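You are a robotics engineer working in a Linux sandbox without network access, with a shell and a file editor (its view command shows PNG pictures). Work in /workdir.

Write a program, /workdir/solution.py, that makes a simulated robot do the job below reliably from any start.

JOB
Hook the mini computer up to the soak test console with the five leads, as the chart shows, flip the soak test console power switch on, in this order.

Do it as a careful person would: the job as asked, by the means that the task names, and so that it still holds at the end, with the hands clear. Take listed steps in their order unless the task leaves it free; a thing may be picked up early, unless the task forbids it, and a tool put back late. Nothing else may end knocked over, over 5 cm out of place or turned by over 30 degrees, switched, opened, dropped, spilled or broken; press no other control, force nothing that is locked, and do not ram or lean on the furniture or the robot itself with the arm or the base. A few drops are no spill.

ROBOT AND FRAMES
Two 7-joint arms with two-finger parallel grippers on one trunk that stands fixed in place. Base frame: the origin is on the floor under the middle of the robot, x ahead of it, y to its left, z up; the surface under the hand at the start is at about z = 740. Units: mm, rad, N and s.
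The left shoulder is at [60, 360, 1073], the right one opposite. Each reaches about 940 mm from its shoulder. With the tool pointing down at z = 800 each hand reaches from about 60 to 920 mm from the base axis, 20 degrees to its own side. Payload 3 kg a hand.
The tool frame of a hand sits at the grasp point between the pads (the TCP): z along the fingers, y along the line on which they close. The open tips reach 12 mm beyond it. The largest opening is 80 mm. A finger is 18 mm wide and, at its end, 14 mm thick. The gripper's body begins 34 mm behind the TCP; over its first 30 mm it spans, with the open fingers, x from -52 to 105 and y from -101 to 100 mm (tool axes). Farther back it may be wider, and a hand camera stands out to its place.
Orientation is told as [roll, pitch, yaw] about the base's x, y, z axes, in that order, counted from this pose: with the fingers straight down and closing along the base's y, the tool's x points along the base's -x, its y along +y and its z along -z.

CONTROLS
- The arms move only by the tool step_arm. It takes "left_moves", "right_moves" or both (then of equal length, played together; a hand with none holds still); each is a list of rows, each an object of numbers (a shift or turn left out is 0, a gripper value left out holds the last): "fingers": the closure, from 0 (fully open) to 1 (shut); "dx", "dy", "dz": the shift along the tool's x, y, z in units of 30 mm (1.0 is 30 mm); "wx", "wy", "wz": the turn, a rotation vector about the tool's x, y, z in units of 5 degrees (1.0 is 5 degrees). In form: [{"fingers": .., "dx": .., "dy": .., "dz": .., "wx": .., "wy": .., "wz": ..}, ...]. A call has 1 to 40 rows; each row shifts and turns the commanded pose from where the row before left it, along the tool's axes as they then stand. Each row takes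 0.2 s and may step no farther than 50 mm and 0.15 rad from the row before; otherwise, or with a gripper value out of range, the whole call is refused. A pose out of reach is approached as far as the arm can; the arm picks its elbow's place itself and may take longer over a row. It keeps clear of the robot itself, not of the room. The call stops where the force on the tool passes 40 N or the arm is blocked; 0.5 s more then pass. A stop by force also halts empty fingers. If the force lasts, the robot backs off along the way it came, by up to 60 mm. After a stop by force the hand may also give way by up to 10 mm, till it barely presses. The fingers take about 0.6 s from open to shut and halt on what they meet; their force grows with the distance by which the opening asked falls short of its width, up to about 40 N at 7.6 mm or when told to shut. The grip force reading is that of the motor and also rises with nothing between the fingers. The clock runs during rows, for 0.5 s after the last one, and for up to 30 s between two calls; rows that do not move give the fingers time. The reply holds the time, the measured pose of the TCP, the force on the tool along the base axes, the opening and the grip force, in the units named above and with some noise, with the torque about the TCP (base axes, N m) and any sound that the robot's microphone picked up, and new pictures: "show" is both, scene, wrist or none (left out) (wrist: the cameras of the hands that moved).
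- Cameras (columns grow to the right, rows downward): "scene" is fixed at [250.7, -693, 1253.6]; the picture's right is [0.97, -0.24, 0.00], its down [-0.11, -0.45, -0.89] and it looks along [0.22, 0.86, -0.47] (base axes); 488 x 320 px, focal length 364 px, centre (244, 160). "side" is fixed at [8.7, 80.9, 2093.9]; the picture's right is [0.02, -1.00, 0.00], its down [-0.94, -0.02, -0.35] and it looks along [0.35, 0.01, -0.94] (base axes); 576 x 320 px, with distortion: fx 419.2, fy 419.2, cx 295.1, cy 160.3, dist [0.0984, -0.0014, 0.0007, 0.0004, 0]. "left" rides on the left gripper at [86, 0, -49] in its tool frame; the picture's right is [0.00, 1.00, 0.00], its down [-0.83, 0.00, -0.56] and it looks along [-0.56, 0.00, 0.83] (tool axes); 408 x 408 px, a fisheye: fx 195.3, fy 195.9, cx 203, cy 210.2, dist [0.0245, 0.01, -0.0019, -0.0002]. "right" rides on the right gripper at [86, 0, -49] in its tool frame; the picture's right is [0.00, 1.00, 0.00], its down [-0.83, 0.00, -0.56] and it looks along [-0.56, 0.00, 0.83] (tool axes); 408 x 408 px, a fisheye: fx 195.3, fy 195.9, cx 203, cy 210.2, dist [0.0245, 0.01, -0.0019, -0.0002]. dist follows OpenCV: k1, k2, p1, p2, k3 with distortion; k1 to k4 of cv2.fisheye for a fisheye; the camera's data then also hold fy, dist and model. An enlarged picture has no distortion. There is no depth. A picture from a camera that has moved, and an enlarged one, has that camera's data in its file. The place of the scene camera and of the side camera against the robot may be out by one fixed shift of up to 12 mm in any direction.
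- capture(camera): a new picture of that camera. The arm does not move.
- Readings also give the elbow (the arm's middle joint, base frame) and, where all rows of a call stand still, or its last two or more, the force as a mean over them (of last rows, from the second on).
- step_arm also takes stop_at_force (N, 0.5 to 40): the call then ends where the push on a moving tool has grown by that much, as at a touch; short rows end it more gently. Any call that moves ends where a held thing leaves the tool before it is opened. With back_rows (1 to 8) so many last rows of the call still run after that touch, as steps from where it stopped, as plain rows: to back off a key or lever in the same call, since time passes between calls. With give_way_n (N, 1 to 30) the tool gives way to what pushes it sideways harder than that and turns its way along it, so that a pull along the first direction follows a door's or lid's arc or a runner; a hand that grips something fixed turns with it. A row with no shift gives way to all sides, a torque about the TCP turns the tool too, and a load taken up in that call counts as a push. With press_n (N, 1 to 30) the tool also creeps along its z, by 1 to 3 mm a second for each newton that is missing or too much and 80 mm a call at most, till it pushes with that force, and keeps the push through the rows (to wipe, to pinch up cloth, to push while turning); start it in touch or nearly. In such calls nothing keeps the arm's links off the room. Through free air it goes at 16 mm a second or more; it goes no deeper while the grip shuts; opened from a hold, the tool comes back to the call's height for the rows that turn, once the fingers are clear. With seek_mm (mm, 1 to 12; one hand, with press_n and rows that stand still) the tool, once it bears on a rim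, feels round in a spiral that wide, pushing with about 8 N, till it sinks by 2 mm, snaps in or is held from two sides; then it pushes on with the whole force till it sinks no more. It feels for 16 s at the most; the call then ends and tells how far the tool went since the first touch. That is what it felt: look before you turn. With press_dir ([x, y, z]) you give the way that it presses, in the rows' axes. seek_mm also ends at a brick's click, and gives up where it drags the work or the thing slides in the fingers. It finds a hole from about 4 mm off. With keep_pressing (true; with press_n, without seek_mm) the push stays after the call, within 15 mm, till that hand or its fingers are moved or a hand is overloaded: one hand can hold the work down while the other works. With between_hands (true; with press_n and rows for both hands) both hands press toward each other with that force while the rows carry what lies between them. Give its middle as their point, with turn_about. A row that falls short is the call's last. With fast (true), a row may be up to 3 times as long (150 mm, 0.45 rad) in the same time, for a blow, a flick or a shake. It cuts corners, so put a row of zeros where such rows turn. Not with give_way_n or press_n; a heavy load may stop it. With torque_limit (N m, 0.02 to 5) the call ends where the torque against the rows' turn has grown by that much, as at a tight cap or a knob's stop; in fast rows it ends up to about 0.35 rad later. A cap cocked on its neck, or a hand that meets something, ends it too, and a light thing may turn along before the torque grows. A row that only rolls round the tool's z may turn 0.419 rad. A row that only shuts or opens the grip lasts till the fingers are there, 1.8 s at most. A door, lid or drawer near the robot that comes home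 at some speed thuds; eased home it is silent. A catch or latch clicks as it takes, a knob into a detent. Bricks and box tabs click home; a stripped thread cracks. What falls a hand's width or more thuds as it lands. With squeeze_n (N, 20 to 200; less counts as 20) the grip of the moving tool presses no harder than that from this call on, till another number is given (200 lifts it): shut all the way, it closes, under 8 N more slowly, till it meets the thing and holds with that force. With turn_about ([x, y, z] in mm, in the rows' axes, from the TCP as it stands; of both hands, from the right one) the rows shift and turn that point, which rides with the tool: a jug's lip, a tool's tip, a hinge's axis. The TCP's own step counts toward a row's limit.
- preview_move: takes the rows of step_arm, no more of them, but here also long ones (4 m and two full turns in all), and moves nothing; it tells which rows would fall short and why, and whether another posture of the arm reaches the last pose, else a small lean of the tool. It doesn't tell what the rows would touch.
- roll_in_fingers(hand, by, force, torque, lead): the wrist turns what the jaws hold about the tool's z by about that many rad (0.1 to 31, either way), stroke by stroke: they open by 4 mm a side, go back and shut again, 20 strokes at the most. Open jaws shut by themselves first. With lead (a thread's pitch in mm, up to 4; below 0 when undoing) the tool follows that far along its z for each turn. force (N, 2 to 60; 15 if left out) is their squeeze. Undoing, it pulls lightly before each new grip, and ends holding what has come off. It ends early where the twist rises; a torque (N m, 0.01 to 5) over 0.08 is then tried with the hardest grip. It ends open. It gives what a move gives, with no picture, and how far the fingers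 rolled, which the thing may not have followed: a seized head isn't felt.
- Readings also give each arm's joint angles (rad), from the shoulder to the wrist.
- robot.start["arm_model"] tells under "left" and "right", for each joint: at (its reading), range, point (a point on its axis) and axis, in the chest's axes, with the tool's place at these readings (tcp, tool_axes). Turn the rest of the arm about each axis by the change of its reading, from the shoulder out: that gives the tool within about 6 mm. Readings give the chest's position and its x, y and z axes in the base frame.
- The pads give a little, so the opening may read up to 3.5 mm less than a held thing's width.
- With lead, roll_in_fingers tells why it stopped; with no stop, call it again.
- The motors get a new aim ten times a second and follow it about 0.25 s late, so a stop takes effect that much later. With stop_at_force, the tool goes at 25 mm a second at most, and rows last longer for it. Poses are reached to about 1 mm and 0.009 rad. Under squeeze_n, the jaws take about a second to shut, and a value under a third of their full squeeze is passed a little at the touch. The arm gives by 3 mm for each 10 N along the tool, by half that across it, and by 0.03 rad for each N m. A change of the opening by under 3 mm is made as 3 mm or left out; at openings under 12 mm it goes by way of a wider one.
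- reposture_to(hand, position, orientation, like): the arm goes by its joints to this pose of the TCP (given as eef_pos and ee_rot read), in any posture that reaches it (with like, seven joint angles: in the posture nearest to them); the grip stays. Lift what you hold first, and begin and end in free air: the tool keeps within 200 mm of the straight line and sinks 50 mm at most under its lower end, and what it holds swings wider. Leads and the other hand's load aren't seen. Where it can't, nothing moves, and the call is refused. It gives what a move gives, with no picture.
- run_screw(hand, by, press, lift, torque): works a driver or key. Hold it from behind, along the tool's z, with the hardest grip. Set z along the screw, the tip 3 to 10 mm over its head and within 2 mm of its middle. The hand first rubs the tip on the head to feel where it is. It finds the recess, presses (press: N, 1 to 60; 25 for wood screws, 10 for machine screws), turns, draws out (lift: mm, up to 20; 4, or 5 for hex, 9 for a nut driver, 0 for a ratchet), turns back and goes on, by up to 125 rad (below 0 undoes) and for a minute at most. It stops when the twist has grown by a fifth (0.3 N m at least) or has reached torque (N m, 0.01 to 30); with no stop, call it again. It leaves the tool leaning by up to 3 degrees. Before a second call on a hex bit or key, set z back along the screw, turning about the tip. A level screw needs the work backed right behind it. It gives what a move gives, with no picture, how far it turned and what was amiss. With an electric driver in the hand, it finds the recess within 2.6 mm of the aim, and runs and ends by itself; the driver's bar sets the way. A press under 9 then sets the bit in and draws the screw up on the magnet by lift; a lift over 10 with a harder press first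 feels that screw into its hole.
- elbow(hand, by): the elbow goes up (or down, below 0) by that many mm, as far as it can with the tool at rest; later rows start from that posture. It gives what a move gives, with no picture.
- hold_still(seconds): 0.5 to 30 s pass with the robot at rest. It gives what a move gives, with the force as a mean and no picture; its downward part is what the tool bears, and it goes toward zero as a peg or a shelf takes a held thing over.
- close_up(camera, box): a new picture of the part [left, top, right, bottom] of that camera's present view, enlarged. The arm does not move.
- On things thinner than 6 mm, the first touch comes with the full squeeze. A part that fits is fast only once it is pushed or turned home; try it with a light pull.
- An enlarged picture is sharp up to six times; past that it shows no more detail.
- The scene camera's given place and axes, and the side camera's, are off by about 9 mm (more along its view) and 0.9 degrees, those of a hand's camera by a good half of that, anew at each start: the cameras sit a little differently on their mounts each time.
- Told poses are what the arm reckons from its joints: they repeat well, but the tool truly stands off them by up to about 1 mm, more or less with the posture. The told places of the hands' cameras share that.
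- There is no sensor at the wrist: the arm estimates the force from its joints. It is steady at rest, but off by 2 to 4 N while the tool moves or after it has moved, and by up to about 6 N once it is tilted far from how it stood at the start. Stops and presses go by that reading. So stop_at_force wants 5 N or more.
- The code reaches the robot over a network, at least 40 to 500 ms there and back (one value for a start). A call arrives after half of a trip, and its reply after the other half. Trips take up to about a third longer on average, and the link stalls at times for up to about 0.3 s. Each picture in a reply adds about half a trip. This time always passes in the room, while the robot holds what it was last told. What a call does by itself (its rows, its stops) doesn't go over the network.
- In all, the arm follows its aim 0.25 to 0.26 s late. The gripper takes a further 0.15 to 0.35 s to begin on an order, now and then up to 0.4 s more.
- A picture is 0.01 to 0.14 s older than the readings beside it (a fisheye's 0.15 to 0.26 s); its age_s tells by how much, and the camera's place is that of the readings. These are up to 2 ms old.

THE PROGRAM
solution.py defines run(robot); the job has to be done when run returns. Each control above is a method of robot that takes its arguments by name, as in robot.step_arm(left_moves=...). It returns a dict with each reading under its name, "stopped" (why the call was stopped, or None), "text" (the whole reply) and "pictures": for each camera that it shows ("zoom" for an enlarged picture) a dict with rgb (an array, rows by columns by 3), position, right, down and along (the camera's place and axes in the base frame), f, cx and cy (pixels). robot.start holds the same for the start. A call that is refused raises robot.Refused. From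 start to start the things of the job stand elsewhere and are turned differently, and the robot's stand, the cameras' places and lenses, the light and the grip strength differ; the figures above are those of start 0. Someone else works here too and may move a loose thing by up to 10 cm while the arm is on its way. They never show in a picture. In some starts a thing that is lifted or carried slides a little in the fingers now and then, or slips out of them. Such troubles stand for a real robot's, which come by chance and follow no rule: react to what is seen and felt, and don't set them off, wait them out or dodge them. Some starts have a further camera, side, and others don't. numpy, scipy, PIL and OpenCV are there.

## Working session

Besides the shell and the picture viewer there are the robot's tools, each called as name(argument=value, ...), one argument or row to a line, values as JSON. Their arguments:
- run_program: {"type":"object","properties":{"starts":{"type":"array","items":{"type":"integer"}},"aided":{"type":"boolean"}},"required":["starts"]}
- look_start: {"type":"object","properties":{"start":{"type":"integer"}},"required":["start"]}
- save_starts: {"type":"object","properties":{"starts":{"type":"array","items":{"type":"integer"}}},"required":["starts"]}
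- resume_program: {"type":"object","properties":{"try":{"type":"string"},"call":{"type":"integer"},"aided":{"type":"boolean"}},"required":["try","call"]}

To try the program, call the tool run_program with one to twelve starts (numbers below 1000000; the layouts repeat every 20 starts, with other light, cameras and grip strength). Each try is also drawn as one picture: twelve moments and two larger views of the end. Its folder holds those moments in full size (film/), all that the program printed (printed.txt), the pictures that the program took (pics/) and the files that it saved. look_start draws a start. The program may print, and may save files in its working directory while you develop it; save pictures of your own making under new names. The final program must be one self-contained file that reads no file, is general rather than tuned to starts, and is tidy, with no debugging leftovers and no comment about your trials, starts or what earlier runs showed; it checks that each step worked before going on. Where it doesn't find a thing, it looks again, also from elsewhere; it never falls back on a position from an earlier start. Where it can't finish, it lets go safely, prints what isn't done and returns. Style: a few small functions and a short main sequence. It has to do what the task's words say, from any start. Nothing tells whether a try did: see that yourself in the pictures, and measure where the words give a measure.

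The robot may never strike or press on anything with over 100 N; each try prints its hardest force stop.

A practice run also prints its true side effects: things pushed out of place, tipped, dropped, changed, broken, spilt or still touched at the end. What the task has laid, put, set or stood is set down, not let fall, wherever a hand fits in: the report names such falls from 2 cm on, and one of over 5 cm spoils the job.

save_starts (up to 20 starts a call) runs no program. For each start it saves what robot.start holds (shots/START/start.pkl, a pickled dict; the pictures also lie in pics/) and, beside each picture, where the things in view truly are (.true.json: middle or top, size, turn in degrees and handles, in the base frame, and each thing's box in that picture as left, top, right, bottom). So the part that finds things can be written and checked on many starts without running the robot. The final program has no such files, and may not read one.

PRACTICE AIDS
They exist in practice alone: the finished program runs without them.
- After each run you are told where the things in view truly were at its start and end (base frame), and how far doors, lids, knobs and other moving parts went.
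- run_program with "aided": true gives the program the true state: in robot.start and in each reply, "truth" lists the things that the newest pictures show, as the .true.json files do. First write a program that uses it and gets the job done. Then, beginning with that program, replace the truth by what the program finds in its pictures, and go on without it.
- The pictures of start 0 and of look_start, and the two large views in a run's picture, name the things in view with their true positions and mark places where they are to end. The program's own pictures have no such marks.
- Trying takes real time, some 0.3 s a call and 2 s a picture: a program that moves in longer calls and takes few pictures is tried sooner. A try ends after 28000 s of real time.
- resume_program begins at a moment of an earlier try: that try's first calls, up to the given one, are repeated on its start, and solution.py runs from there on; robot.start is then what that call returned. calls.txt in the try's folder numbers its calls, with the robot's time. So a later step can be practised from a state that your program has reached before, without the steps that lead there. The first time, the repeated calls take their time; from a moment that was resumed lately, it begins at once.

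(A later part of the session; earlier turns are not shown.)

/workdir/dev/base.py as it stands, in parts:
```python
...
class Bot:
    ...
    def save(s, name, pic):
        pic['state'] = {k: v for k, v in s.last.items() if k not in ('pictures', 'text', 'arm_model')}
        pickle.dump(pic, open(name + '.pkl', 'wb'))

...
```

View /workdir/runs/053_start190/film.png

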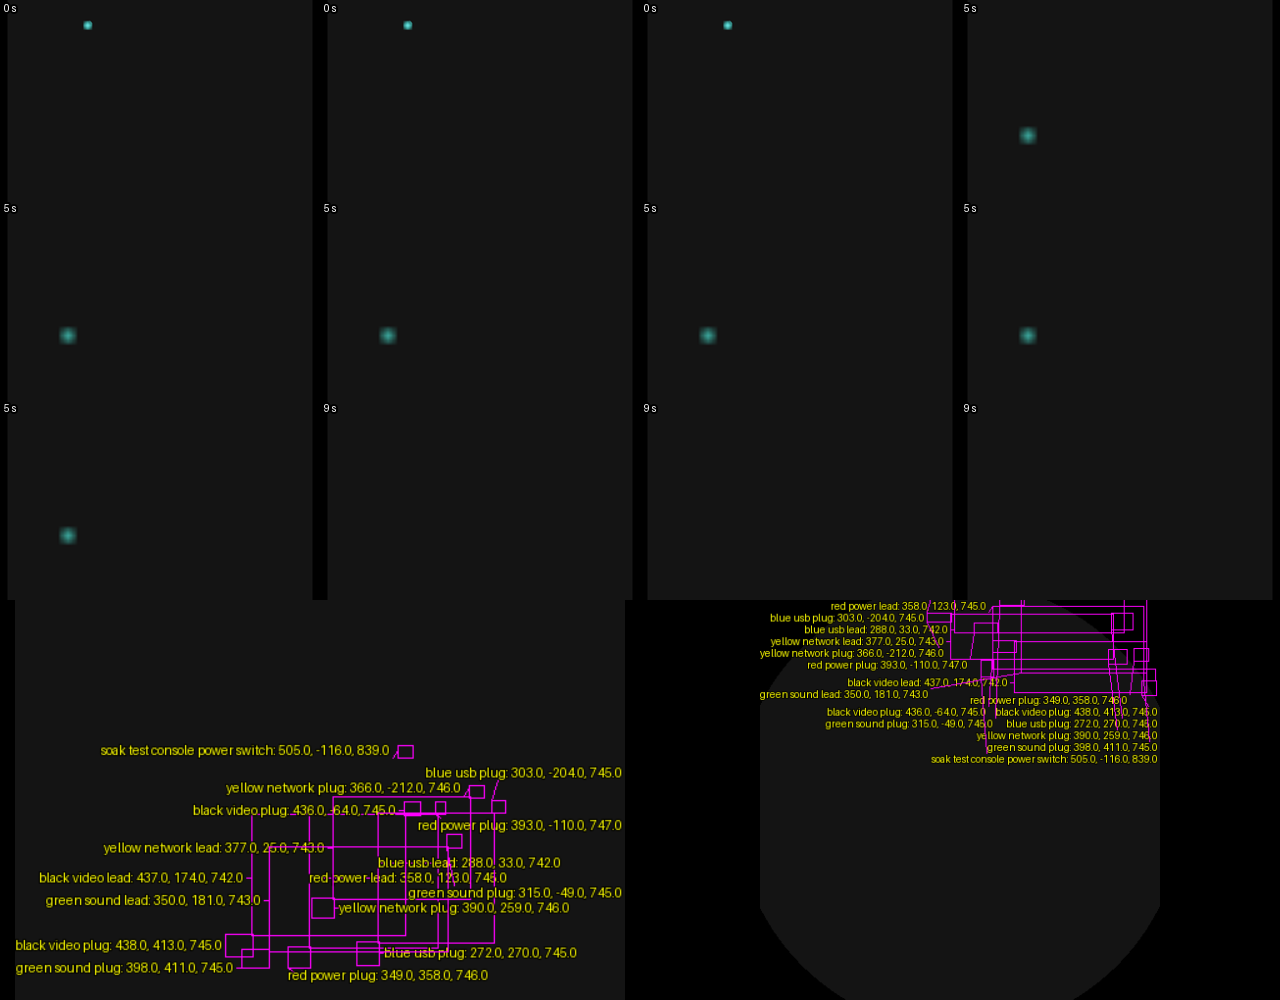

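```bash
cd /workdir; python - <<'EOF'
import numpy as np, glob
from PIL import Image
for f in sorted(glob.glob('runs/053_start190/film/*'))[:14]+sorted(glob.glob('runs/053_start190/pics/*.png')):
    a=np.array(Image.open(f).convert('RGB'))
    u,c=np.unique(a.reshape(-1,3),axis=0,return_counts=True)
    o=np.argsort(-c)[:3]
    print(f.split('/')[-1],a.shape,a.mean((0,1)).round(1),a.std((0,1)).round(1),a.max(),[(tuple(u[i].tolist()),int(c[i])) for i in o])
EOF
grep -v "^    [lr] repo" runs/053_start192/log.txt | grep -n "STEP\|pushed\|SEEK\|TROUBLE\|socket\|firm\|held\|hover" | sed 's/  */ /g' | cut -c1-170 | sed -n '/plug_in red computer 0/,$p' | head -110
```

```text
00_0s.png (400, 640, 3) [19.1 19.2 19.2] [4.4 6.  6. ] 230 [((20, 20, 20), 243508), ((0, 0, 0), 12000), ((20, 19, 19), 28)]
01_0s.png (400, 640, 3) [19.1 19.2 19.2] [4.4 6.  6. ] 230 [((20, 20, 20), 243508), ((0, 0, 0), 12000), ((20, 19, 19), 28)]
02_0s.png (400, 640, 3) [19.1 19.2 19.2] [4.4 6.  6. ] 230 [((20, 20, 20), 243508), ((0, 0, 0), 12000), ((20, 19, 19), 28)]
03_5s.png (400, 640, 3) [19.1 19.3 19.3] [4.4 6.2 5.9] 159 [((20, 20, 20), 242122), ((0, 0, 0), 12000), ((20, 19, 19), 159)]
04_5s.png (400, 640, 3) [19.1 19.3 19.3] [4.4 6.2 5.9] 159 [((20, 20, 20), 242122), ((0, 0, 0), 12000), ((20, 19, 19), 159)]
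05_5s.png (400, 640, 3) [19.1 19.3 19.3] [4.4 6.2 5.9] 159 [((20, 20, 20), 242122), ((0, 0, 0), 12000), ((20, 19, 19), 159)]
06_5s.png (400, 640, 3) [19.1 19.3 19.3] [4.4 6.2 5.9] 159 [((20, 20, 20), 242122), ((0, 0, 0), 12000), ((20, 19, 19), 159)]
07_5s.png (400, 640, 3) [19.1 19.3 19.3] [4.4 6.2 5.9] 159 [((20, 20, 20), 242122), ((0, 0, 0), 12000), ((20, 19, 19), 159)]
08_5s.png (400, 640, 3) [19.1 19.3 19.3] [4.4 6.2 5.9] 159 [((20, 20, 20), 242122), ((0, 0, 0), 12000), ((20, 19, 19), 159)]
09_9s.png (400, 640, 3) [19.1 19.1 19.1] [4.2 4.2 4.2] 20 [((20, 20, 20), 244000), ((0, 0, 0), 12000)]
10_9s.png (400, 640, 3) [19.1 19.1 19.1] [4.2 4.2 4.2] 20 [((20, 20, 20), 244000), ((0, 0, 0), 12000)]
11_9s.png (400, 640, 3) [19.1 19.1 19.1] [4.2 4.2 4.2] 20 [((20, 20, 20), 244000), ((0, 0, 0), 12000)]
000_left.png (408, 408, 3) [14.6 15.9 16.8] [4.8 5.2 5.5] 22 [((16, 17, 18), 29986), ((17, 18, 19), 24184), ((16, 18, 19), 22338)]
000_right.png (408, 408, 3) [17.4 16.7 16.2] [6.  5.7 5.6] 25 [((0, 0, 0), 10612), ((18, 17, 17), 8857), ((19, 18, 18), 8591)]
000_scene.png (320, 488, 3) [17.8 18.5 18.7] [3.2 4.8 4.8] 203 [((18, 19, 19), 1551), ((17, 18, 18), 1543), ((18, 18, 19), 1437)]
000_side.png (320, 576, 3) [19.3 19.1 19.1] [1.6 1.6 1.6] 28 [((19, 19, 19), 10332), ((20, 20, 20), 8744), ((18, 18, 18), 7685)]
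003_left.png (408, 408, 3) [14.1 15.4 16.2] [4.6 5.  5.3] 21 [((16, 17, 18), 35680), ((15, 17, 18), 20625), ((15, 16, 17), 18405)]
007_left.png (408, 408, 3) [15.3 16.6 17.4] [5.  5.7 5.9] 183 [((17, 18, 19), 33064), ((16, 18, 19), 20369), ((17, 19, 20), 19502)]
010_left.png (408, 408, 3) [15.7 17.  17.9] [5.1 5.6 5.8] 23 [((17, 19, 20), 27790), ((18, 19, 20), 26192), ((17, 18, 19), 21787)]
464:STEP plug_in red computer 0 530.3
469: pic 39 hover_red
470: hover red [ 1.82 -1.17 0. ] 0.01 0.91 truly [ 0.8 -2.08 0. -0.02]
475: held red Grip(back=20.5, height=1.5, tilt=0.21, skew=0) 0.0 -1.2
478: firm red -1.6
480: pic 40 held_red
482: socket [-3.62 7.68 0. ] 0.57715267 in hand [ 0.36 1.06 -1. 0.01]
485: pushed 22 [-8.28 6.94 -0.1 ] [-4.8 -3.1 1.6] []
487: pushed 34 [-2.67 6.57 -2.1 ] [-7.2 -4.2 1.8] []
490: SEEK [ 5.34 -8.18 -1.7 ] tool went since the first touch: [4.0, -6.9, 0.0] chest position: [-0.0, 0.1, 1073.1] chest axes: [[1.0, 0.0, 0.0001], [0.0, 1.0, -0.0001], 
492: pushed 34 [ 6.27 -0.67 -1.1 ] [-4.1 -0.8 -0.5] []
495:TROUBLE the red plug did not go into the computer
515:STEP stage red computer 0 628.2
521: pic 43 hover_red
522: hover red [-1.06 -1.72 0. ] -0.01 0.98 truly [-0.15 -2.34 1. -0.03]
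527: held red Grip(back=7, height=4.0, tilt=0, skew=0) 0.0 -1.2
548:STEP stage red computer 1 660.0
554: pic 46 hover_red
555: hover red [-0.27 -1.75 0. ] -0.01 0.97 truly [-0.01 -1.9 1. -0.02]
560: held red Grip(back=12, height=4.0, tilt=0, skew=0) 0.1 -1.2
581:STEP plug_in red computer 1 692.0
586: pic 49 hover_red
587: hover red [-0.16 -1.64 0. ] 0.01 0.91 truly [-0.1 -2.48 1. -0.05]
592: held red Grip(back=20.5, height=1.5, tilt=0.21, skew=0) 2.59 -1.2
595: firm red -1.6
597: pic 50 held_red
599: socket [-3.2 6.98 0. ] 0.4032765 in hand [-0.48 -0.61 -1. -0.03]
602: pushed 22 [-7.21 7.03 -0.07] [-1.2 -1.2 -1.1] []
604: pushed 34 [ 3.89 6.9 -4.47] [-5.5 1. 0. ] []
607: SEEK [ 4.94 -7.17 -4.97] tool went since the first touch: [3.0, -7.3, 0.2] chest position: [-0.1, 0.1, 1073.1] chest axes: [[1.0, 0.0, 0.0002], [0.0, 1.0, -0.0001], 
609: pushed 34 [ 6.93 -0.09 -5.37] [-5.8 0.3 -1.8] []
612:TROUBLE the red plug did not go into the computer
632:STEP stage red computer 2 785.2
638: pic 53 hover_red
639: hover red [-0.27 -1.79 0. ] 0.0 0.97 truly [-0.03 -1.79 1. -0.03]
644: held red Grip(back=12, height=4.0, tilt=0, skew=0) 0.0 -1.2
665:STEP plug_in red computer 2 815.9
670: pic 56 hover_red
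671: hover red [ 1.35 -2.17 0. ] 0.01 0.91 truly [-1.72 -1.38 1. -0.02]
676: held red Grip(back=20.5, height=1.5, tilt=0.21, skew=0) 0.0 -1.2
679: firm red -1.9
681: pic 57 held_red
683: socket [-4.57 7.26 0. ] 0.3873735 in hand [-0.78 0.03 -2. -0.01]
686: pushed 22 [-8.05 8.03 0.17] [-1.1 -0.4 -0.9] []
688: pushed 34 [ 6.06 7.06 -2.13] [-4.5 0.8 -3.4] []
691: SEEK [ 2.95 -5.39 -4.03] ol went since the first touch: [0.8, -5.1, -2.1] chest position: [-0.1, -0.1, 1073.1] chest axes: [[1.0, 0.0, 0.0002], [0.0, 1.0, 0.0001], [
693: pushed 34 [ 7. 2.67 -5.63] [-5.7 -1.2 1.8] []
696:TROUBLE the red plug did not go into the computer
716:STEP stage red computer 3 908.4
722: pic 60 hover_red
723: hover red [ 2.58 -1.88 0. ] 0.01 0.97 truly [-3.23 -1.93 3. -0.02]
728: held red Grip(back=12, height=4.0, tilt=0, skew=0) 0.0 -0.8
749:STEP plug_in red computer 3 939.5
754: pic 63 hover_red
755: hover red [ 0.69 -2.52 0. ] 0.01 0.91 truly [-1.35 -1.65 1. -0.04]
760: held red Grip(back=20.5, height=1.5, tilt=0.21, skew=0) 2.39 -1.2
763: firm red -1.6
765: pic 64 held_red
767: socket [10.31 -0.82 0. ] 0.60888064 in hand [-1.4 0.67 -2. -0.01]
770: pushed 22 [ 1.12 -1.17 -1.2 ] [-0.1 -0.1 -3. ] []
772: pushed 34 [ 6.12 -0.83 -2.9 ] [-2.3 -2.3 -4.7] []
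774: l step 986.5 [481.6 440.9 790.8] [ 0. -0.22 -0.01] F [-0.7 0.9 -0.8] w 10.4 q [ 0.47 0.39 -0.44 2.55 1.43 0.15 -1.35] stopped in row 3 (left hand): it sank and bears
775: SEEK [ 1.6 -0.11 -2.9 ] .0], [0.0, 1.0, 0.0], [0.0, 0.0, 1.0]] stops so far: 5, the hardest at 45 N stopped in row 3 (left hand): it sank and bears again, or is held
777: pushed 34 [ 6.02 -0.93 -2.9 ] [-3.5 -1.7 0.5] []
797:STEP push_on red computer 0 1002.0
807: pushed 22 [2.79 0.45 0.49] [ 1. -0.9 -1.5] []
809: pushed 34 [ 9.99 0.49 -1.01] [ 0.8 -1.8 0.8] []
812: SEEK [ 2.01 -1.41 1.69] he left tool went since the first touch: [0.1, -1.7, 2.7] chest position: [0.1, 0.3, 1073.1] chest axes: [[1.0, 0.0, 0.0], [0.0, 1.0, -0.0003
814: pushed 34 [11.5 -1.11 1.59] [-1.7 -0.4 -1.6] []
834:STEP push_on red computer 1 1055.9
844: pushed 22 [ 2.86 -0.9 0.39] [-2.5 -3.2 0.5] []
846: pushed 34 [ 8.96 -1.39 -0.71] [-5. -2.9 0.2] []
849: SEEK [ 2. -0.19 -0.01] he left tool went since the first touch: [0.1, 1.1, 0.8] chest position: [0.1, -0.1, 1073.1] chest axes: [[1.0, 0.0, 0.0], [0.0, 1.0, 0.0001],
851: pushed 34 [11.46 0.11 -0.01] [-3.2 -2.9 2.2] []
871:STEP push_on red computer 2 1107.7
881: pushed 22 [2.67 1.91 0.79] [ 0.9 2.6 -1. ] []
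883: pushed 34 [12.27 2.25 -0.31] [-1.3 4. -1.3] []
886: SEEK [2.01 1.85 0.19] left tool went since the first touch: [0.1, -0.2, 0.5] chest position: [-0.1, -0.0, 1073.1] chest axes: [[1.0, 0.0, 0.0002], [0.0, 1.0, 0.0], [
888: pushed 34 [12.77 1.96 0.39] [-3.8 -2.1 4. ] []
908:STEP push_on red computer 3 1159.2
918: pushed 22 [ 0.57 -0.41 0.69] [-0.9 0.4 0.3] []
920: pushed 34 [10.27 -0.39 -0.71] [-4.2 -1.2 -1.1] []
923: SEEK [ 2.04 -1.99 0.19] left tool went since the first touch: [-0.1, -1.6, 0.7] chest position: [-0.2, -0.0, 1073.1] chest axes: [[1.0, 0.0, 0.0003], [0.0, 1.0, 0.0]
925: pushed 34 [10.91 -1.97 -0.31] [-3.7 -2.8 2.9] []
945:STEP push_on red computer 4 1210.3
955: pushed 22 [ 3.15 -1.34 0.59] [-2.3 -3.7 -2.2] []
957: pushed 34 [12.56 -1.87 0.19] [-6.1 -2.1 3.6] ['heard: snap']
1004:STEP move yellow console 0 1249.3
1010: pic 80 hover_yellow
1011: hover yellow [1.77 1.09 0. ] -0.01 0.98 truly [ 0.19 0.15 -0.5 0.01]
1016: held yellow Grip(back=17, height=3.34, tilt=0.33, skew=0.3) 0.0 -0.6
1053:STEP stage black console 0 1287.8
1063: pic 85 hover_black
1064: hover black [ 2.27 -4.69 0. ] -0.38 0.76 truly [-32.48 0.25 -0.5 3.11]
1069: held black Grip(back=-3, height=4.0, tilt=0, skew=0) 0.0 0.2
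1106:STEP plug_in black console 0 1340.0
1111: pic 90 hover_black
1112: hover black [ 13.45 -10.14 0. ] -0.26 0.48 truly [-46.23 -1.94 6.5 3.11]
1117: held black Grip(back=20.5, height=1.5, tilt=0.21, skew=0) 0.0 -0.5
1120: firm black -0.8
1122: pic 91 held_black
1124: socket [ 9.09 -7.28 0. ] 0.2314535 in hand [-47.92 1.11 6. 3.12]
1125:TROUBLE the socket for the black plug is not seen
1150:STEP move yellow console 1 1384.3
1156: pic 94 hover_yellow
1157: hover yellow [4.41 2.6 0. ] -0.02 0.79 truly [-1.96 -1.72 2.5 0.02]
1162: held yellow Grip(back=17, height=3.1, tilt=0.45, skew=0.55) 0.0 -0.2
1187:STEP stage black console 1 1423.3
1193: pic 97 hover_black
1194: hover black [4.09 2.07 0. ] -0.03 0.95 truly [-32.65 -1.49 0.5 -3.14]
```

```bash
cd /workdir; grep -v "^    [lr] repo" runs/053_start192/log.txt | grep -n "STEP\|pushed\|SEEK\|TROUBLE\|socket\|firm\|held\|hover\|seen black\|black" | sed 's/  */ /g' | cut -c1-200 | sed -n '/move yellow console 0/,/plug_in red console/p' | head -60; cat dev/t_show.py | head -30
```

```text
1004:STEP move yellow console 0 1249.3
1010: pic 80 hover_yellow
1011: hover yellow [1.77 1.09 0. ] -0.01 0.98 truly [ 0.19 0.15 -0.5 0.01]
1016: held yellow Grip(back=17, height=3.34, tilt=0.33, skew=0.3) 0.0 -0.6
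1029: empty black 0.04 0.0
1035: seen black [-179.23 -161.26 -1.43 0.17] [-197.66 -122.95 -1.83 0.13] [-161.3 -207.49 -1.85 0.12] [-280.57 31.53 -0.5 3.03]
1045: seen black [-160.66 -226.1 -1.67 0.15] [-179.53 -133.42 -0.75 0.13] [-178.91 -167.69 -1.29 0.09] [-342.78 -61.13 -0.5 -3.01]
1051: seen black [-184.29 92.54 -1.13 0.38] [-182.63 70.96 -1.39 0.3 ] [-167.26 216.47 -1.08 0.17] [-27.83 7.49 -0.5 2.74]
1052: covered black [1.]
1053:STEP stage black console 0 1287.8
1063: pic 85 hover_black
1064: hover black [ 2.27 -4.69 0. ] -0.38 0.76 truly [-32.48 0.25 -0.5 3.11]
1069: held black Grip(back=-3, height=4.0, tilt=0, skew=0) 0.0 0.2
1082: empty black 0.04 0.0
1088: seen black [-141.96 -6.34 -1.34 0.29] [-154.07 18.65 -1.54 0.22] [-152.93 -37.45 -1.39 0.16] [-42.69 -4.23 6.5 2.88]
1098: seen black [-191.97 -209.75 -1.57 0.14] [-181.92 -179.13 -1.06 0.13] [-177.53 -143.36 -1.57 0.11] [-243.3 39.07 6.5 3.11]
1104: seen black [-147.64 3.59 -1.31 0.3 ] [-156.75 205.73 -2.16 0.16] [-136.42 90.26 -1.05 0.15] [-31.7 -0.05 6.5 2.84]
1105: covered black [0.13]
1106:STEP plug_in black console 0 1340.0
1111: pic 90 hover_black
1112: hover black [ 13.45 -10.14 0. ] -0.26 0.48 truly [-46.23 -1.94 6.5 3.11]
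1117: held black Grip(back=20.5, height=1.5, tilt=0.21, skew=0) 0.0 -0.5
1120: firm black -0.8
1122: pic 91 held_black
1124: socket [ 9.09 -7.28 0. ] 0.2314535 in hand [-47.92 1.11 6. 3.12]
1125:TROUBLE the socket for the black plug is not seen
1139: empty black 0.01 0.0
1145: seen black [-107.25 -18.83 -1.19 0.79] [-135.15 39.24 -2.08 0.17] [-111.16 67.77 -0.87 0.16] [-29.73 1.7 0.5 -3.14]
1150:STEP move yellow console 1 1384.3
1156: pic 94 hover_yellow
1157: hover yellow [4.41 2.6 0. ] -0.02 0.79 truly [-1.96 -1.72 2.5 0.02]
1162: held yellow Grip(back=17, height=3.1, tilt=0.45, skew=0.55) 0.0 -0.2
1175: empty black 0.02 0.0
1181: seen black [-107.11 -17.59 -1.13 0.77] [-155.31 -179.38 -1.26 0.25] [-116.78 46.25 -1.33 0.17] [-28.59 1.45 0.5 3.12]
1186: covered black [0.13]
1187:STEP stage black console 1 1423.3
1193: pic 97 hover_black
1194: hover black [4.09 2.07 0. ] -0.03 0.95 truly [-32.65 -1.49 0.5 -3.14]
1199: held black Grip(back=22, height=4.0, tilt=0, skew=0) 0.0 -0.5
1212: empty black 0.02 0.0
1218: seen black [-122.38 -18.34 -1.49 0.76] [-154.94 -183.71 -1.65 0.27] [-105.36 60.73 -1.55 0.14] [-27.44 -0.19 4.5 -3.07]
1223: covered black [0.]
1224:STEP plug_in black console 1 1456.8
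1229: pic 100 hover_black
1230: hover black [12.52 3.83 0. ] 0.05 0.71 truly [-40.1 -2.22 4.5 -3.11]
1235: held black Grip(back=20.5, height=1.5, tilt=0.21, skew=0) 0.0 1.3
1238: firm black 0.6
1240: pic 101 held_black
1242: socket [ 5.33 -0.66 0. ] 0.8093397 in hand [-38.83 -0.18 4. -3.14]
1245: pushed 22 [ 0.67 -0.4 -1.5 ] [-1.7 0.9 -1.2] []
1247: pushed 34 [ 1.57 -0.8 -1. ] [-2.6 -0.5 -0.4] []
1249: l step 1509.4 [480.5 135. 786.7] [ 0.01 -0.17 0.01] F [-1.5 -0.7 -0.8] w 20.2 q [ 1.59 0.69 -0.88 2.41 1.24 0.4 -0.33] stopped in row 3 (left hand): it sank and bears again, or is held from two 
1250: SEEK [ 5.1 -0.32 -4.9 ] .0001, 1.0, 0.0], [-0.0001, 0.0, 1.0]] stops so far: 9, the hardest at 45 N stopped in row 3 (left hand): it sank and bears again, or is held from two sides; the commande
1252: pushed 34 [ 5.18 -0.99 -4.8 ] [-1.3 -0.4 -1. ] []
1265: empty black 1.0 0.0
1271: seen black [-9.3 17.79 -0.14 0.36] [ -2.17 -12.31 -0.9 0.2 ] [-158.85 -184.68 -1.38 0.16] [-24.31 -21.45 34.5 -3.02]
1281: seen black [-161.59 -191.5 -1.49 0.18] [-177.7 -213.8 -1.9 0.13] [-131.75 -206.96 -0.81 0.13] [-179.41 141.85 34.5 -1.67]
1287: seen black [-8.64 -2.63 -0.29 0.36] [-47.57 -5.68 -1.13 0.15] [-71.72 22.35 -1.56 0.13] [-27.23 -5.44 34.5 -2.87]
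1288:STEP push_on black console 0 1530.4
1298: pushed 22 [ 1.81 -0.87 0.09] [ 3.3 -2.3 -0.7] []
from t_plug import *
import re
# t_show.py rundir cols scale n n n ...  (n+ = evidence)
d=sorted(glob.glob(f'runs/{sys.argv[1]}*'))[0]; ims=[];lab=[]
def cases_at(d,n):
    poses={}
    for l in open(d+'/log.txt'):
        w=l.split()
        if w[:1]==['pic'] and int(w[1])>n: break
        if w[:1]==['PANEL']:
            v=[float(x) for x in re.findall(r'-?\d+\.?\d*(?:e-?\d+)?',l.replace('float64',''))]
            if v[7]>0.25: poses[w[1]]=np.array(v[:4])
    return poses
if __name__=='__main__':
  for n in sys.argv[4:]:
    k=int(n.strip('+')); f=glob.glob(f"{d}/{k:03d}_*.pkl")[0]; p=L(f); v=View(p,p['eye'])
    ims.append(paint(Sight(v,[(q,*np.array(CASES[c])) for c,q in cases_at(d,k).items()])) if '+' in n else v.rgb[...,::-1].astype(np.uint8)); lab.append(f.split('/')[-1][:-4])
  mont(ims,int(sys.argv[2]),'v/a.png',float(sys.argv[3]),lab)
```

View /workdir/runs/053_start192/film.png

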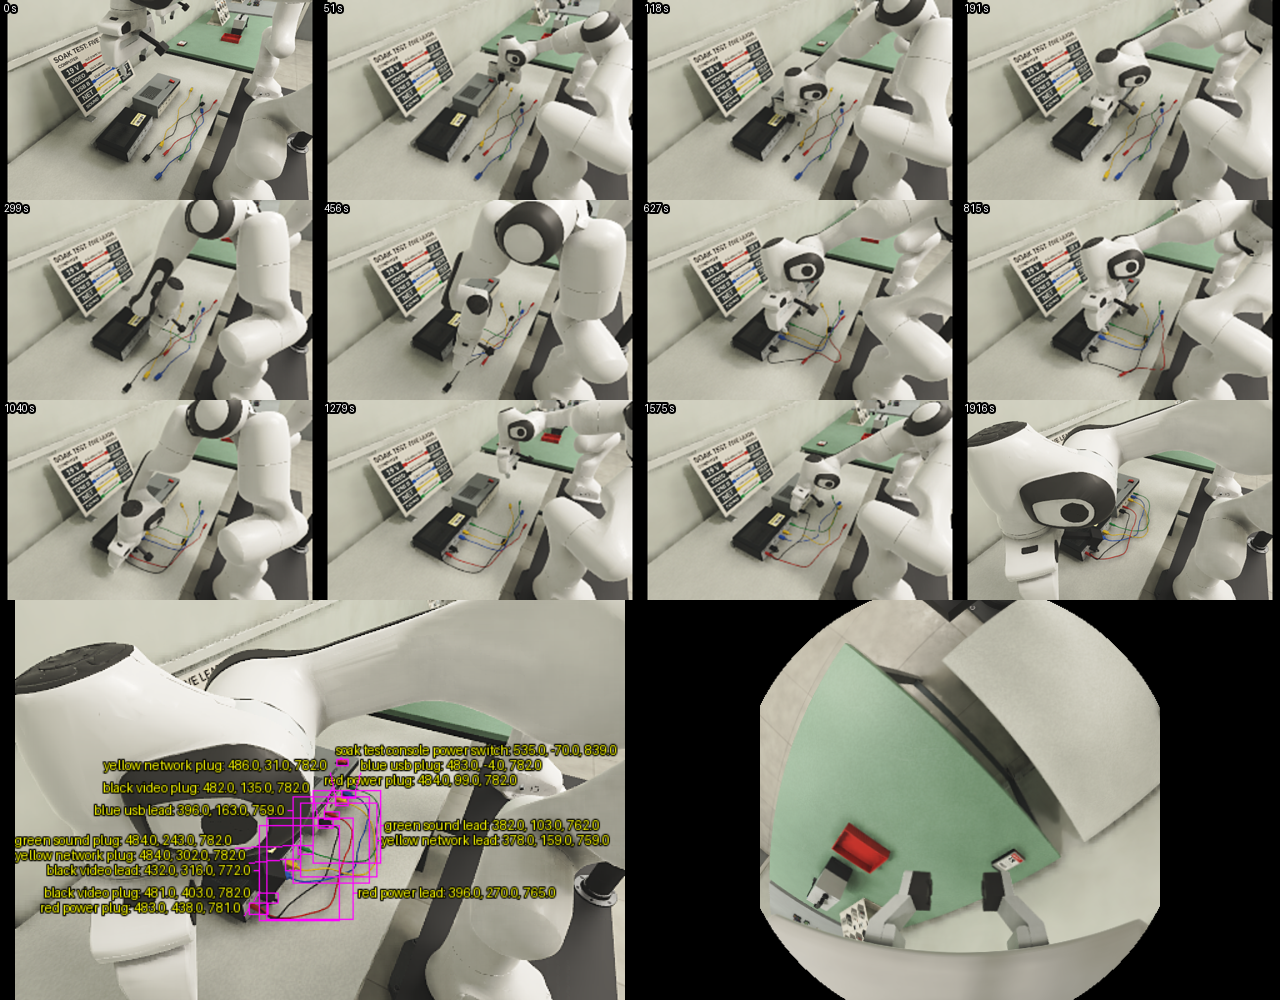

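```bash
cd /workdir; grep -v "^    [lr] repo" runs/053_start192/log.txt | grep -n "STEP\|pushed\|SEEK\|TROUBLE\|socket\|firm\|held\|black\| pic" | sed 's/  */ /g' | cut -c1-160 | sed -n '/push_on black console 0/,/plug_in red console/p' | head -30; python dev/t_show.py 053_start192 3 1.0 77 79 84 85 100 101 102 106 108
```

```text
1288:STEP push_on black console 0 1530.4
1298: pushed 22 [ 1.81 -0.87 0.09] [ 3.3 -2.3 -0.7] []
1300: pushed 34 [ 3.11 -0.96 -0.31] [-0.2 -3.9 -1. ] []
1303: SEEK [ 3. -1.06 3.49] left tool went since the first touch: [1.1, -0.3, 3.8] chest position: [-0.0, -0.0, 1073.1] chest axes: [[1.0, 0.0, 0.0001], [0.0, 1
1305: pushed 34 [15.81 -1.89 3.49] [-4.5 -0.7 -2. ] ['heard: snap']
1314: pic 106 panel
1317: seated black 1.0 0.0
1322: pic 107 survey
1328:STEP stage red console 0 1580.0
1334: pic 108 hover_red
1340: held red Grip(back=17, height=4.0, tilt=0, skew=0) 0.0 -1.2
1350: pic 109 panel
1353: seated black 1.0 0.0
1358: pic 110 survey
1364:STEP plug_in red console 0 1612.8
```

View /workdir/v/a.png

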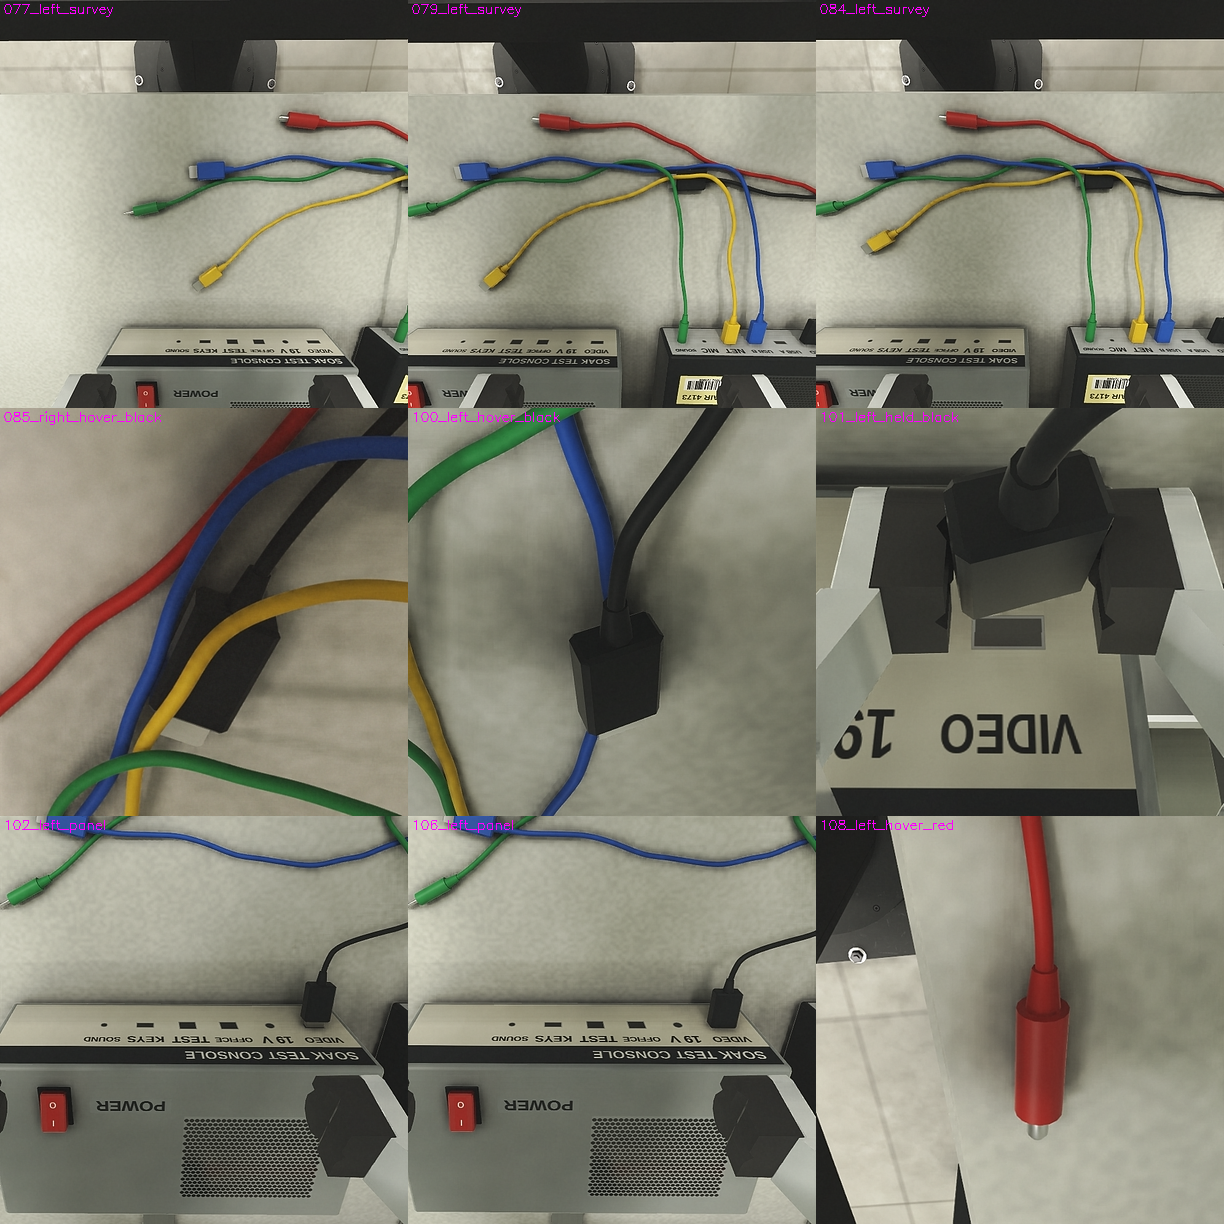

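```bash
cd /workdir; grep  "PANEL\|SQUARE\|STEP\| socket\|fit z" runs/053_start192/log.txt | sed 's/  */ /g' | cut -c1-160 | head -75 | awk '{printf "%s%s", $0, (/fit z/?" ":"\n")}'; python dev/t_show.py 053_start192 3 1.0 37 40 50 64 62 65
```

```text
 fit z 783.55 PANEL console [494.7 135.69 782. -0.02] moved [-9.3 -1.31 0. ] 0.6944558 right
 fit z 781.76 PANEL computer [475.72 431.41 782. 0.08] moved [ 4.93 -6.18 0. ] 0.7201523 left
 SQUARE 24.38 [-4.6 1. 2.7] 39.2 he tool changed by as much as was a
 SQUARE 19.66 [-2.4 -0.8 4.1] 39.6 he tool changed by as much as was a
 SQUARE 24.41 [-8.2 1.8 5.4] 38.9 he tool changed by as much as was a
 SQUARE 20.01 [-5.3 -0.7 4.2] 38.9 he tool changed by as much as was a
 fit z 782.62 PANEL console [496.7 136.3 782. -0. ] moved [2. 0.64 0. ] 0.74892265 left
 SQUARE 40.71 [-9.4 -3.6 4.4] 38.9 e tool passed its limit at 42 N (th
 SQUARE 24.83 [-9.9 1. 3.1] 38.9 he tool changed by as much as was a
 SQUARE 40.29 [-9.7 -2.4 4.9] 38.9 he tool passed its limit at 45 N (t
 SQUARE 24.31 [-7.4 2.6 3.1] 39.2 he tool changed by as much as was a
 fit z 782.16 PANEL computer [496.86 440.67 782. -0. ] moved [21.78 7.64 0. ] 0.7451523 left
 fit z 782.14 PANEL computer [496.84 440.78 782. -0. ] moved [-0.02 0.11 0. ] 0.7385405 left
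STEP move yellow computer 0 153.6
 fit z 781.78 PANEL computer [497.22 440.85 782. -0. ] moved [0.38 0.07 0. ] 0.71794003 left
STEP move black computer 0 186.8
 fit z 782.03 PANEL computer [496.92 440.78 782. -0. ] moved [-0.31 -0.07 0. ] 0.7218068 left
STEP stage green computer 0 222.3
 fit z 781.82 PANEL computer [496.68 440.67 782. -0. ] moved [-0.23 -0.11 0. ] 0.70233124 left
STEP plug_in green computer 0 264.0
 fit z 780.5  socket [13.24 -0.83 0. ] 0.8107976 in hand [-1.04 0.17 0. 0. ]
 fit z 782.2 PANEL computer [496.66 440.78 782. -0.01] moved [-0.03 0.11 0. ] 0.68924767 left
STEP plug_in yellow computer 0 326.2
 fit z 781.2  socket [10.25 -1. 0. ] 0.9069627 in hand [ 1.59 -0.02 0. 0.01]
 fit z 782.52 PANEL computer [495.96 440.78 782. -0.01] moved [-0.7 -0. 0. ] 0.67644966 left
STEP move red computer 0 381.1
 fit z 782.43 PANEL computer [495.92 440.71 782. -0.01] moved [-0.03 -0.07 0. ] 0.66959107 left
STEP plug_in blue computer 0 429.0
 fit z 780.97  socket [ 8.21 -0.81 0. ] 0.85680914 in hand [2.14 1.08 0. 0.01]
 fit z 782.28 PANEL computer [496.61 440.98 782. -0.01] moved [0.68 0.28 0. ] 0.6667317 left
STEP plug_in black computer 0 480.5
 fit z 781.5  socket [ 4.31 -0.78 0. ] 0.8549738 in hand [ 0.08 -0.2 -1. 0.01]
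 fit z 782.22 PANEL computer [496.63 440.68 782. -0.01] moved [ 0.03 -0.3 0. ] 0.6432409 left
STEP plug_in red computer 0 530.3
 fit z 780.22  socket [-3.62 7.68 0. ] 0.57715267 in hand [ 0.36 1.06 -1. 0.01]
 fit z 781.93 PANEL computer [496.91 441. 782. -0.01] moved [0.28 0.32 0. ] 0.62090015 left
STEP stage red computer 0 628.2
 fit z 781.8 PANEL computer [496.99 441.11 782. -0.01] moved [0.08 0.11 0. ] 0.62699413 left
STEP stage red computer 1 660.0
 fit z 782.38 PANEL computer [496.47 440.81 782. -0.01] moved [-0.51 -0.3 0. ] 0.62666166 left
STEP plug_in red computer 1 692.0
 fit z 782.2  socket [-3.2 6.98 0. ] 0.4032765 in hand [-0.48 -0.61 -1. -0.03]
 fit z 781.98 PANEL computer [496.77 441.6 782. -0.01] moved [0.29 0.8 0. ] 0.6223944 left
STEP stage red computer 2 785.2
 fit z 782.46 PANEL computer [496.78 441.3 782. -0.01] moved [ 0.01 -0.3 0. ] 0.63716614 left
STEP plug_in red computer 2 815.9
 fit z 781.84  socket [-4.57 7.26 0. ] 0.3873735 in hand [-0.78 0.03 -2. -0.01]
 fit z 782.18 PANEL computer [496.88 441.41 782. -0.01] moved [0.1 0.11 0. ] 0.6294203 left
STEP stage red computer 3 908.4
```

View /workdir/v/a.png

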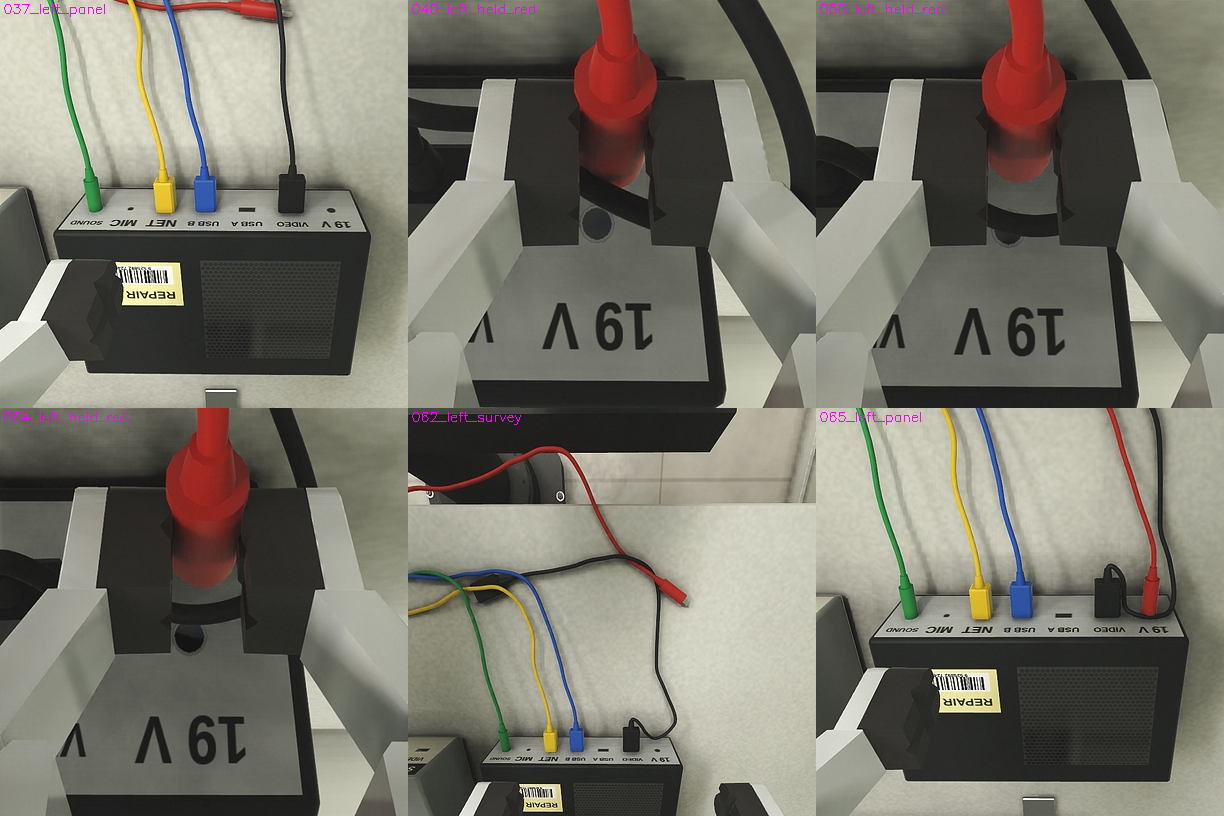

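```bash
cd /workdir; grep "covered red" runs/053_start192/log.txt | head -3; grep -v "^    [lr] repo" runs/053_start199/log.txt | grep  "STEP\|pushed\|SEEK\|TROUBLE\|socket\|firm\|seated black\|heard\|pic.*panel" | sed 's/  */ /g' | cut -c1-120 | sed -n '/plug_in black console/,$p' | grep -v "^ [lr] " | tr '\n' ';' | cut -c1-3500; python dev/t_show.py 053_start192 2 1.0 38 39; cp v/a.png v/b.png; python dev/t_show.py 053_start199 3 1.0 $(grep -A0 "pic.*panel" runs/053_start199/log.txt | awk '{print $2}' | tail -14 | sed -n '1p;3p;6p;9p;12p;14p'); python -c "
from PIL import Image
a=Image.open('/workdir/v/a.png');b=Image.open('/workdir/v/b.png')
c=Image.new('RGB',(a.width,a.height+b.height));c.paste(b,(0,0));c.paste(a,(0,b.height));c.save('/workdir/v/a.png')"
```

```text
  covered red [0.02]
  covered red [0.22]
  covered red [0.18]
STEP plug_in black console 0 732.1; firm black -1.0; socket [ 1.55 -0.79 0. ] 0.8066811 in hand [ 0.08 -0.29 -2. 0. ]; pushed 22 [-0.02 -0.5 0.3 ] [-3.3 -1.5 1.5] ['heard: snap']; pic 64 panel; seated black 1.0 0.0;STEP stage red console 0 779.8; pic 67 panel; seated black 1.0 0.0;STEP plug_in red console 0 808.4;STEP move red console 0 808.4;TROUBLE the hand came down on something; pic 70 panel; seated black 1.0 0.0;STEP stage red console 1 835.0; pic 73 panel; seated black 1.0 0.0;STEP move red console 1 863.6; pic 76 panel; seated black 1.0 0.0;STEP move yellow console 2 892.2;TROUBLE a cable caught on the way; pic 79 panel; seated black 1.0 0.0;STEP rake yellow console 0 937.9; pic 82 panel; seated black 1.0 0.0;STEP move yellow console 3 967.6; pic 85 panel; seated black 1.0 0.0;STEP plug_in red console 1 1000.8; firm red -1.2; socket [ 5.21 -0.93 0. ] 0.66502154 in hand [-1.9 -0.34 1. -0.01]; pushed 22 [ 1.52 -1. 0. ] [-2.2 0.6 -2.2] ['heard: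 snap']; pic 89 panel; seated black 1.0 0.0;STEP stage yellow console 0 1044.2; pic 92 panel; seated black 1.0 0.0;STEP plug_in yellow console 0 1070.7; firm yellow -1.0; socket [ 4.14 -0.76 0. ] 0.54381394 in hand [-2.56 -0.17 1. -0.01]; pushed 22 [-2.35 -0.62 -3.3 ] [-0.9 -0.2 -1.5] []; pushed 34 [-1.75 -0.81 -3.2 ] [-2.2 -0.1 0.6] []; SEEK [ 2.19 0.55 -2.8 ] .0], [0.0, 1.0, 0.0], [0.0, 0.0, 1.0]] stops so far: 2, the hardest at 44 N stopped in row 3 (l; pushed 34 [-1.35 -0.41 -2.7 ] [ 0.3 -0.7 -1.5] []; pic 96 panel; seated black 1.0 0.0;STEP push_on yellow console 0 1136.2; pushed 22 [ 5.27 -0.45 0.19] [-2.4 -0.9 -1.4] ['heard: snap']; pic 98 panel; seated black 1.0 0.0;STEP stage blue console 0 1161.9; pic 101 panel; seated black 1.0 0.0;STEP plug_in blue console 0 1188.8; firm blue -1.0; socket [ 9.53 -0.8 0. ] 0.759013 in hand [0.04 0.56 0. 0. ]; pushed 22 [ 0.55 -0.64 0.2 ] [-2. -0.3 -2.8] ['heard: snap']; pic 105 panel; seated black 1.0 0.0;STEP stage green console 0 1232.0; pic 108 panel; seated black 1.0 0.0;STEP plug_in green console 0 1257.4; firm green -1.5; socket [11.3 -0.69 0. ] 0.7761228 in hand [-3.45 0.18 0. -0.01]; pushed 22 [ 4.06 -0.82 -0.3 ] [-1.6 0.7 -2.3] ['heard: snap']; pic 112 panel; seated black 1.0 0.0; pic 113 panel; seated black 1.0 0.0;SWITCH 6020 [ 51. -195.95 63. ] ['heard: snap'] [(-0.0, array([ 36.05, -204.83, 54. ]))];SWITCH 4961 [ 46.01 -196.32 63. ] ['heard: click'] [(26.0, array([ 36.05, -204.83, 54. ]))];
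```

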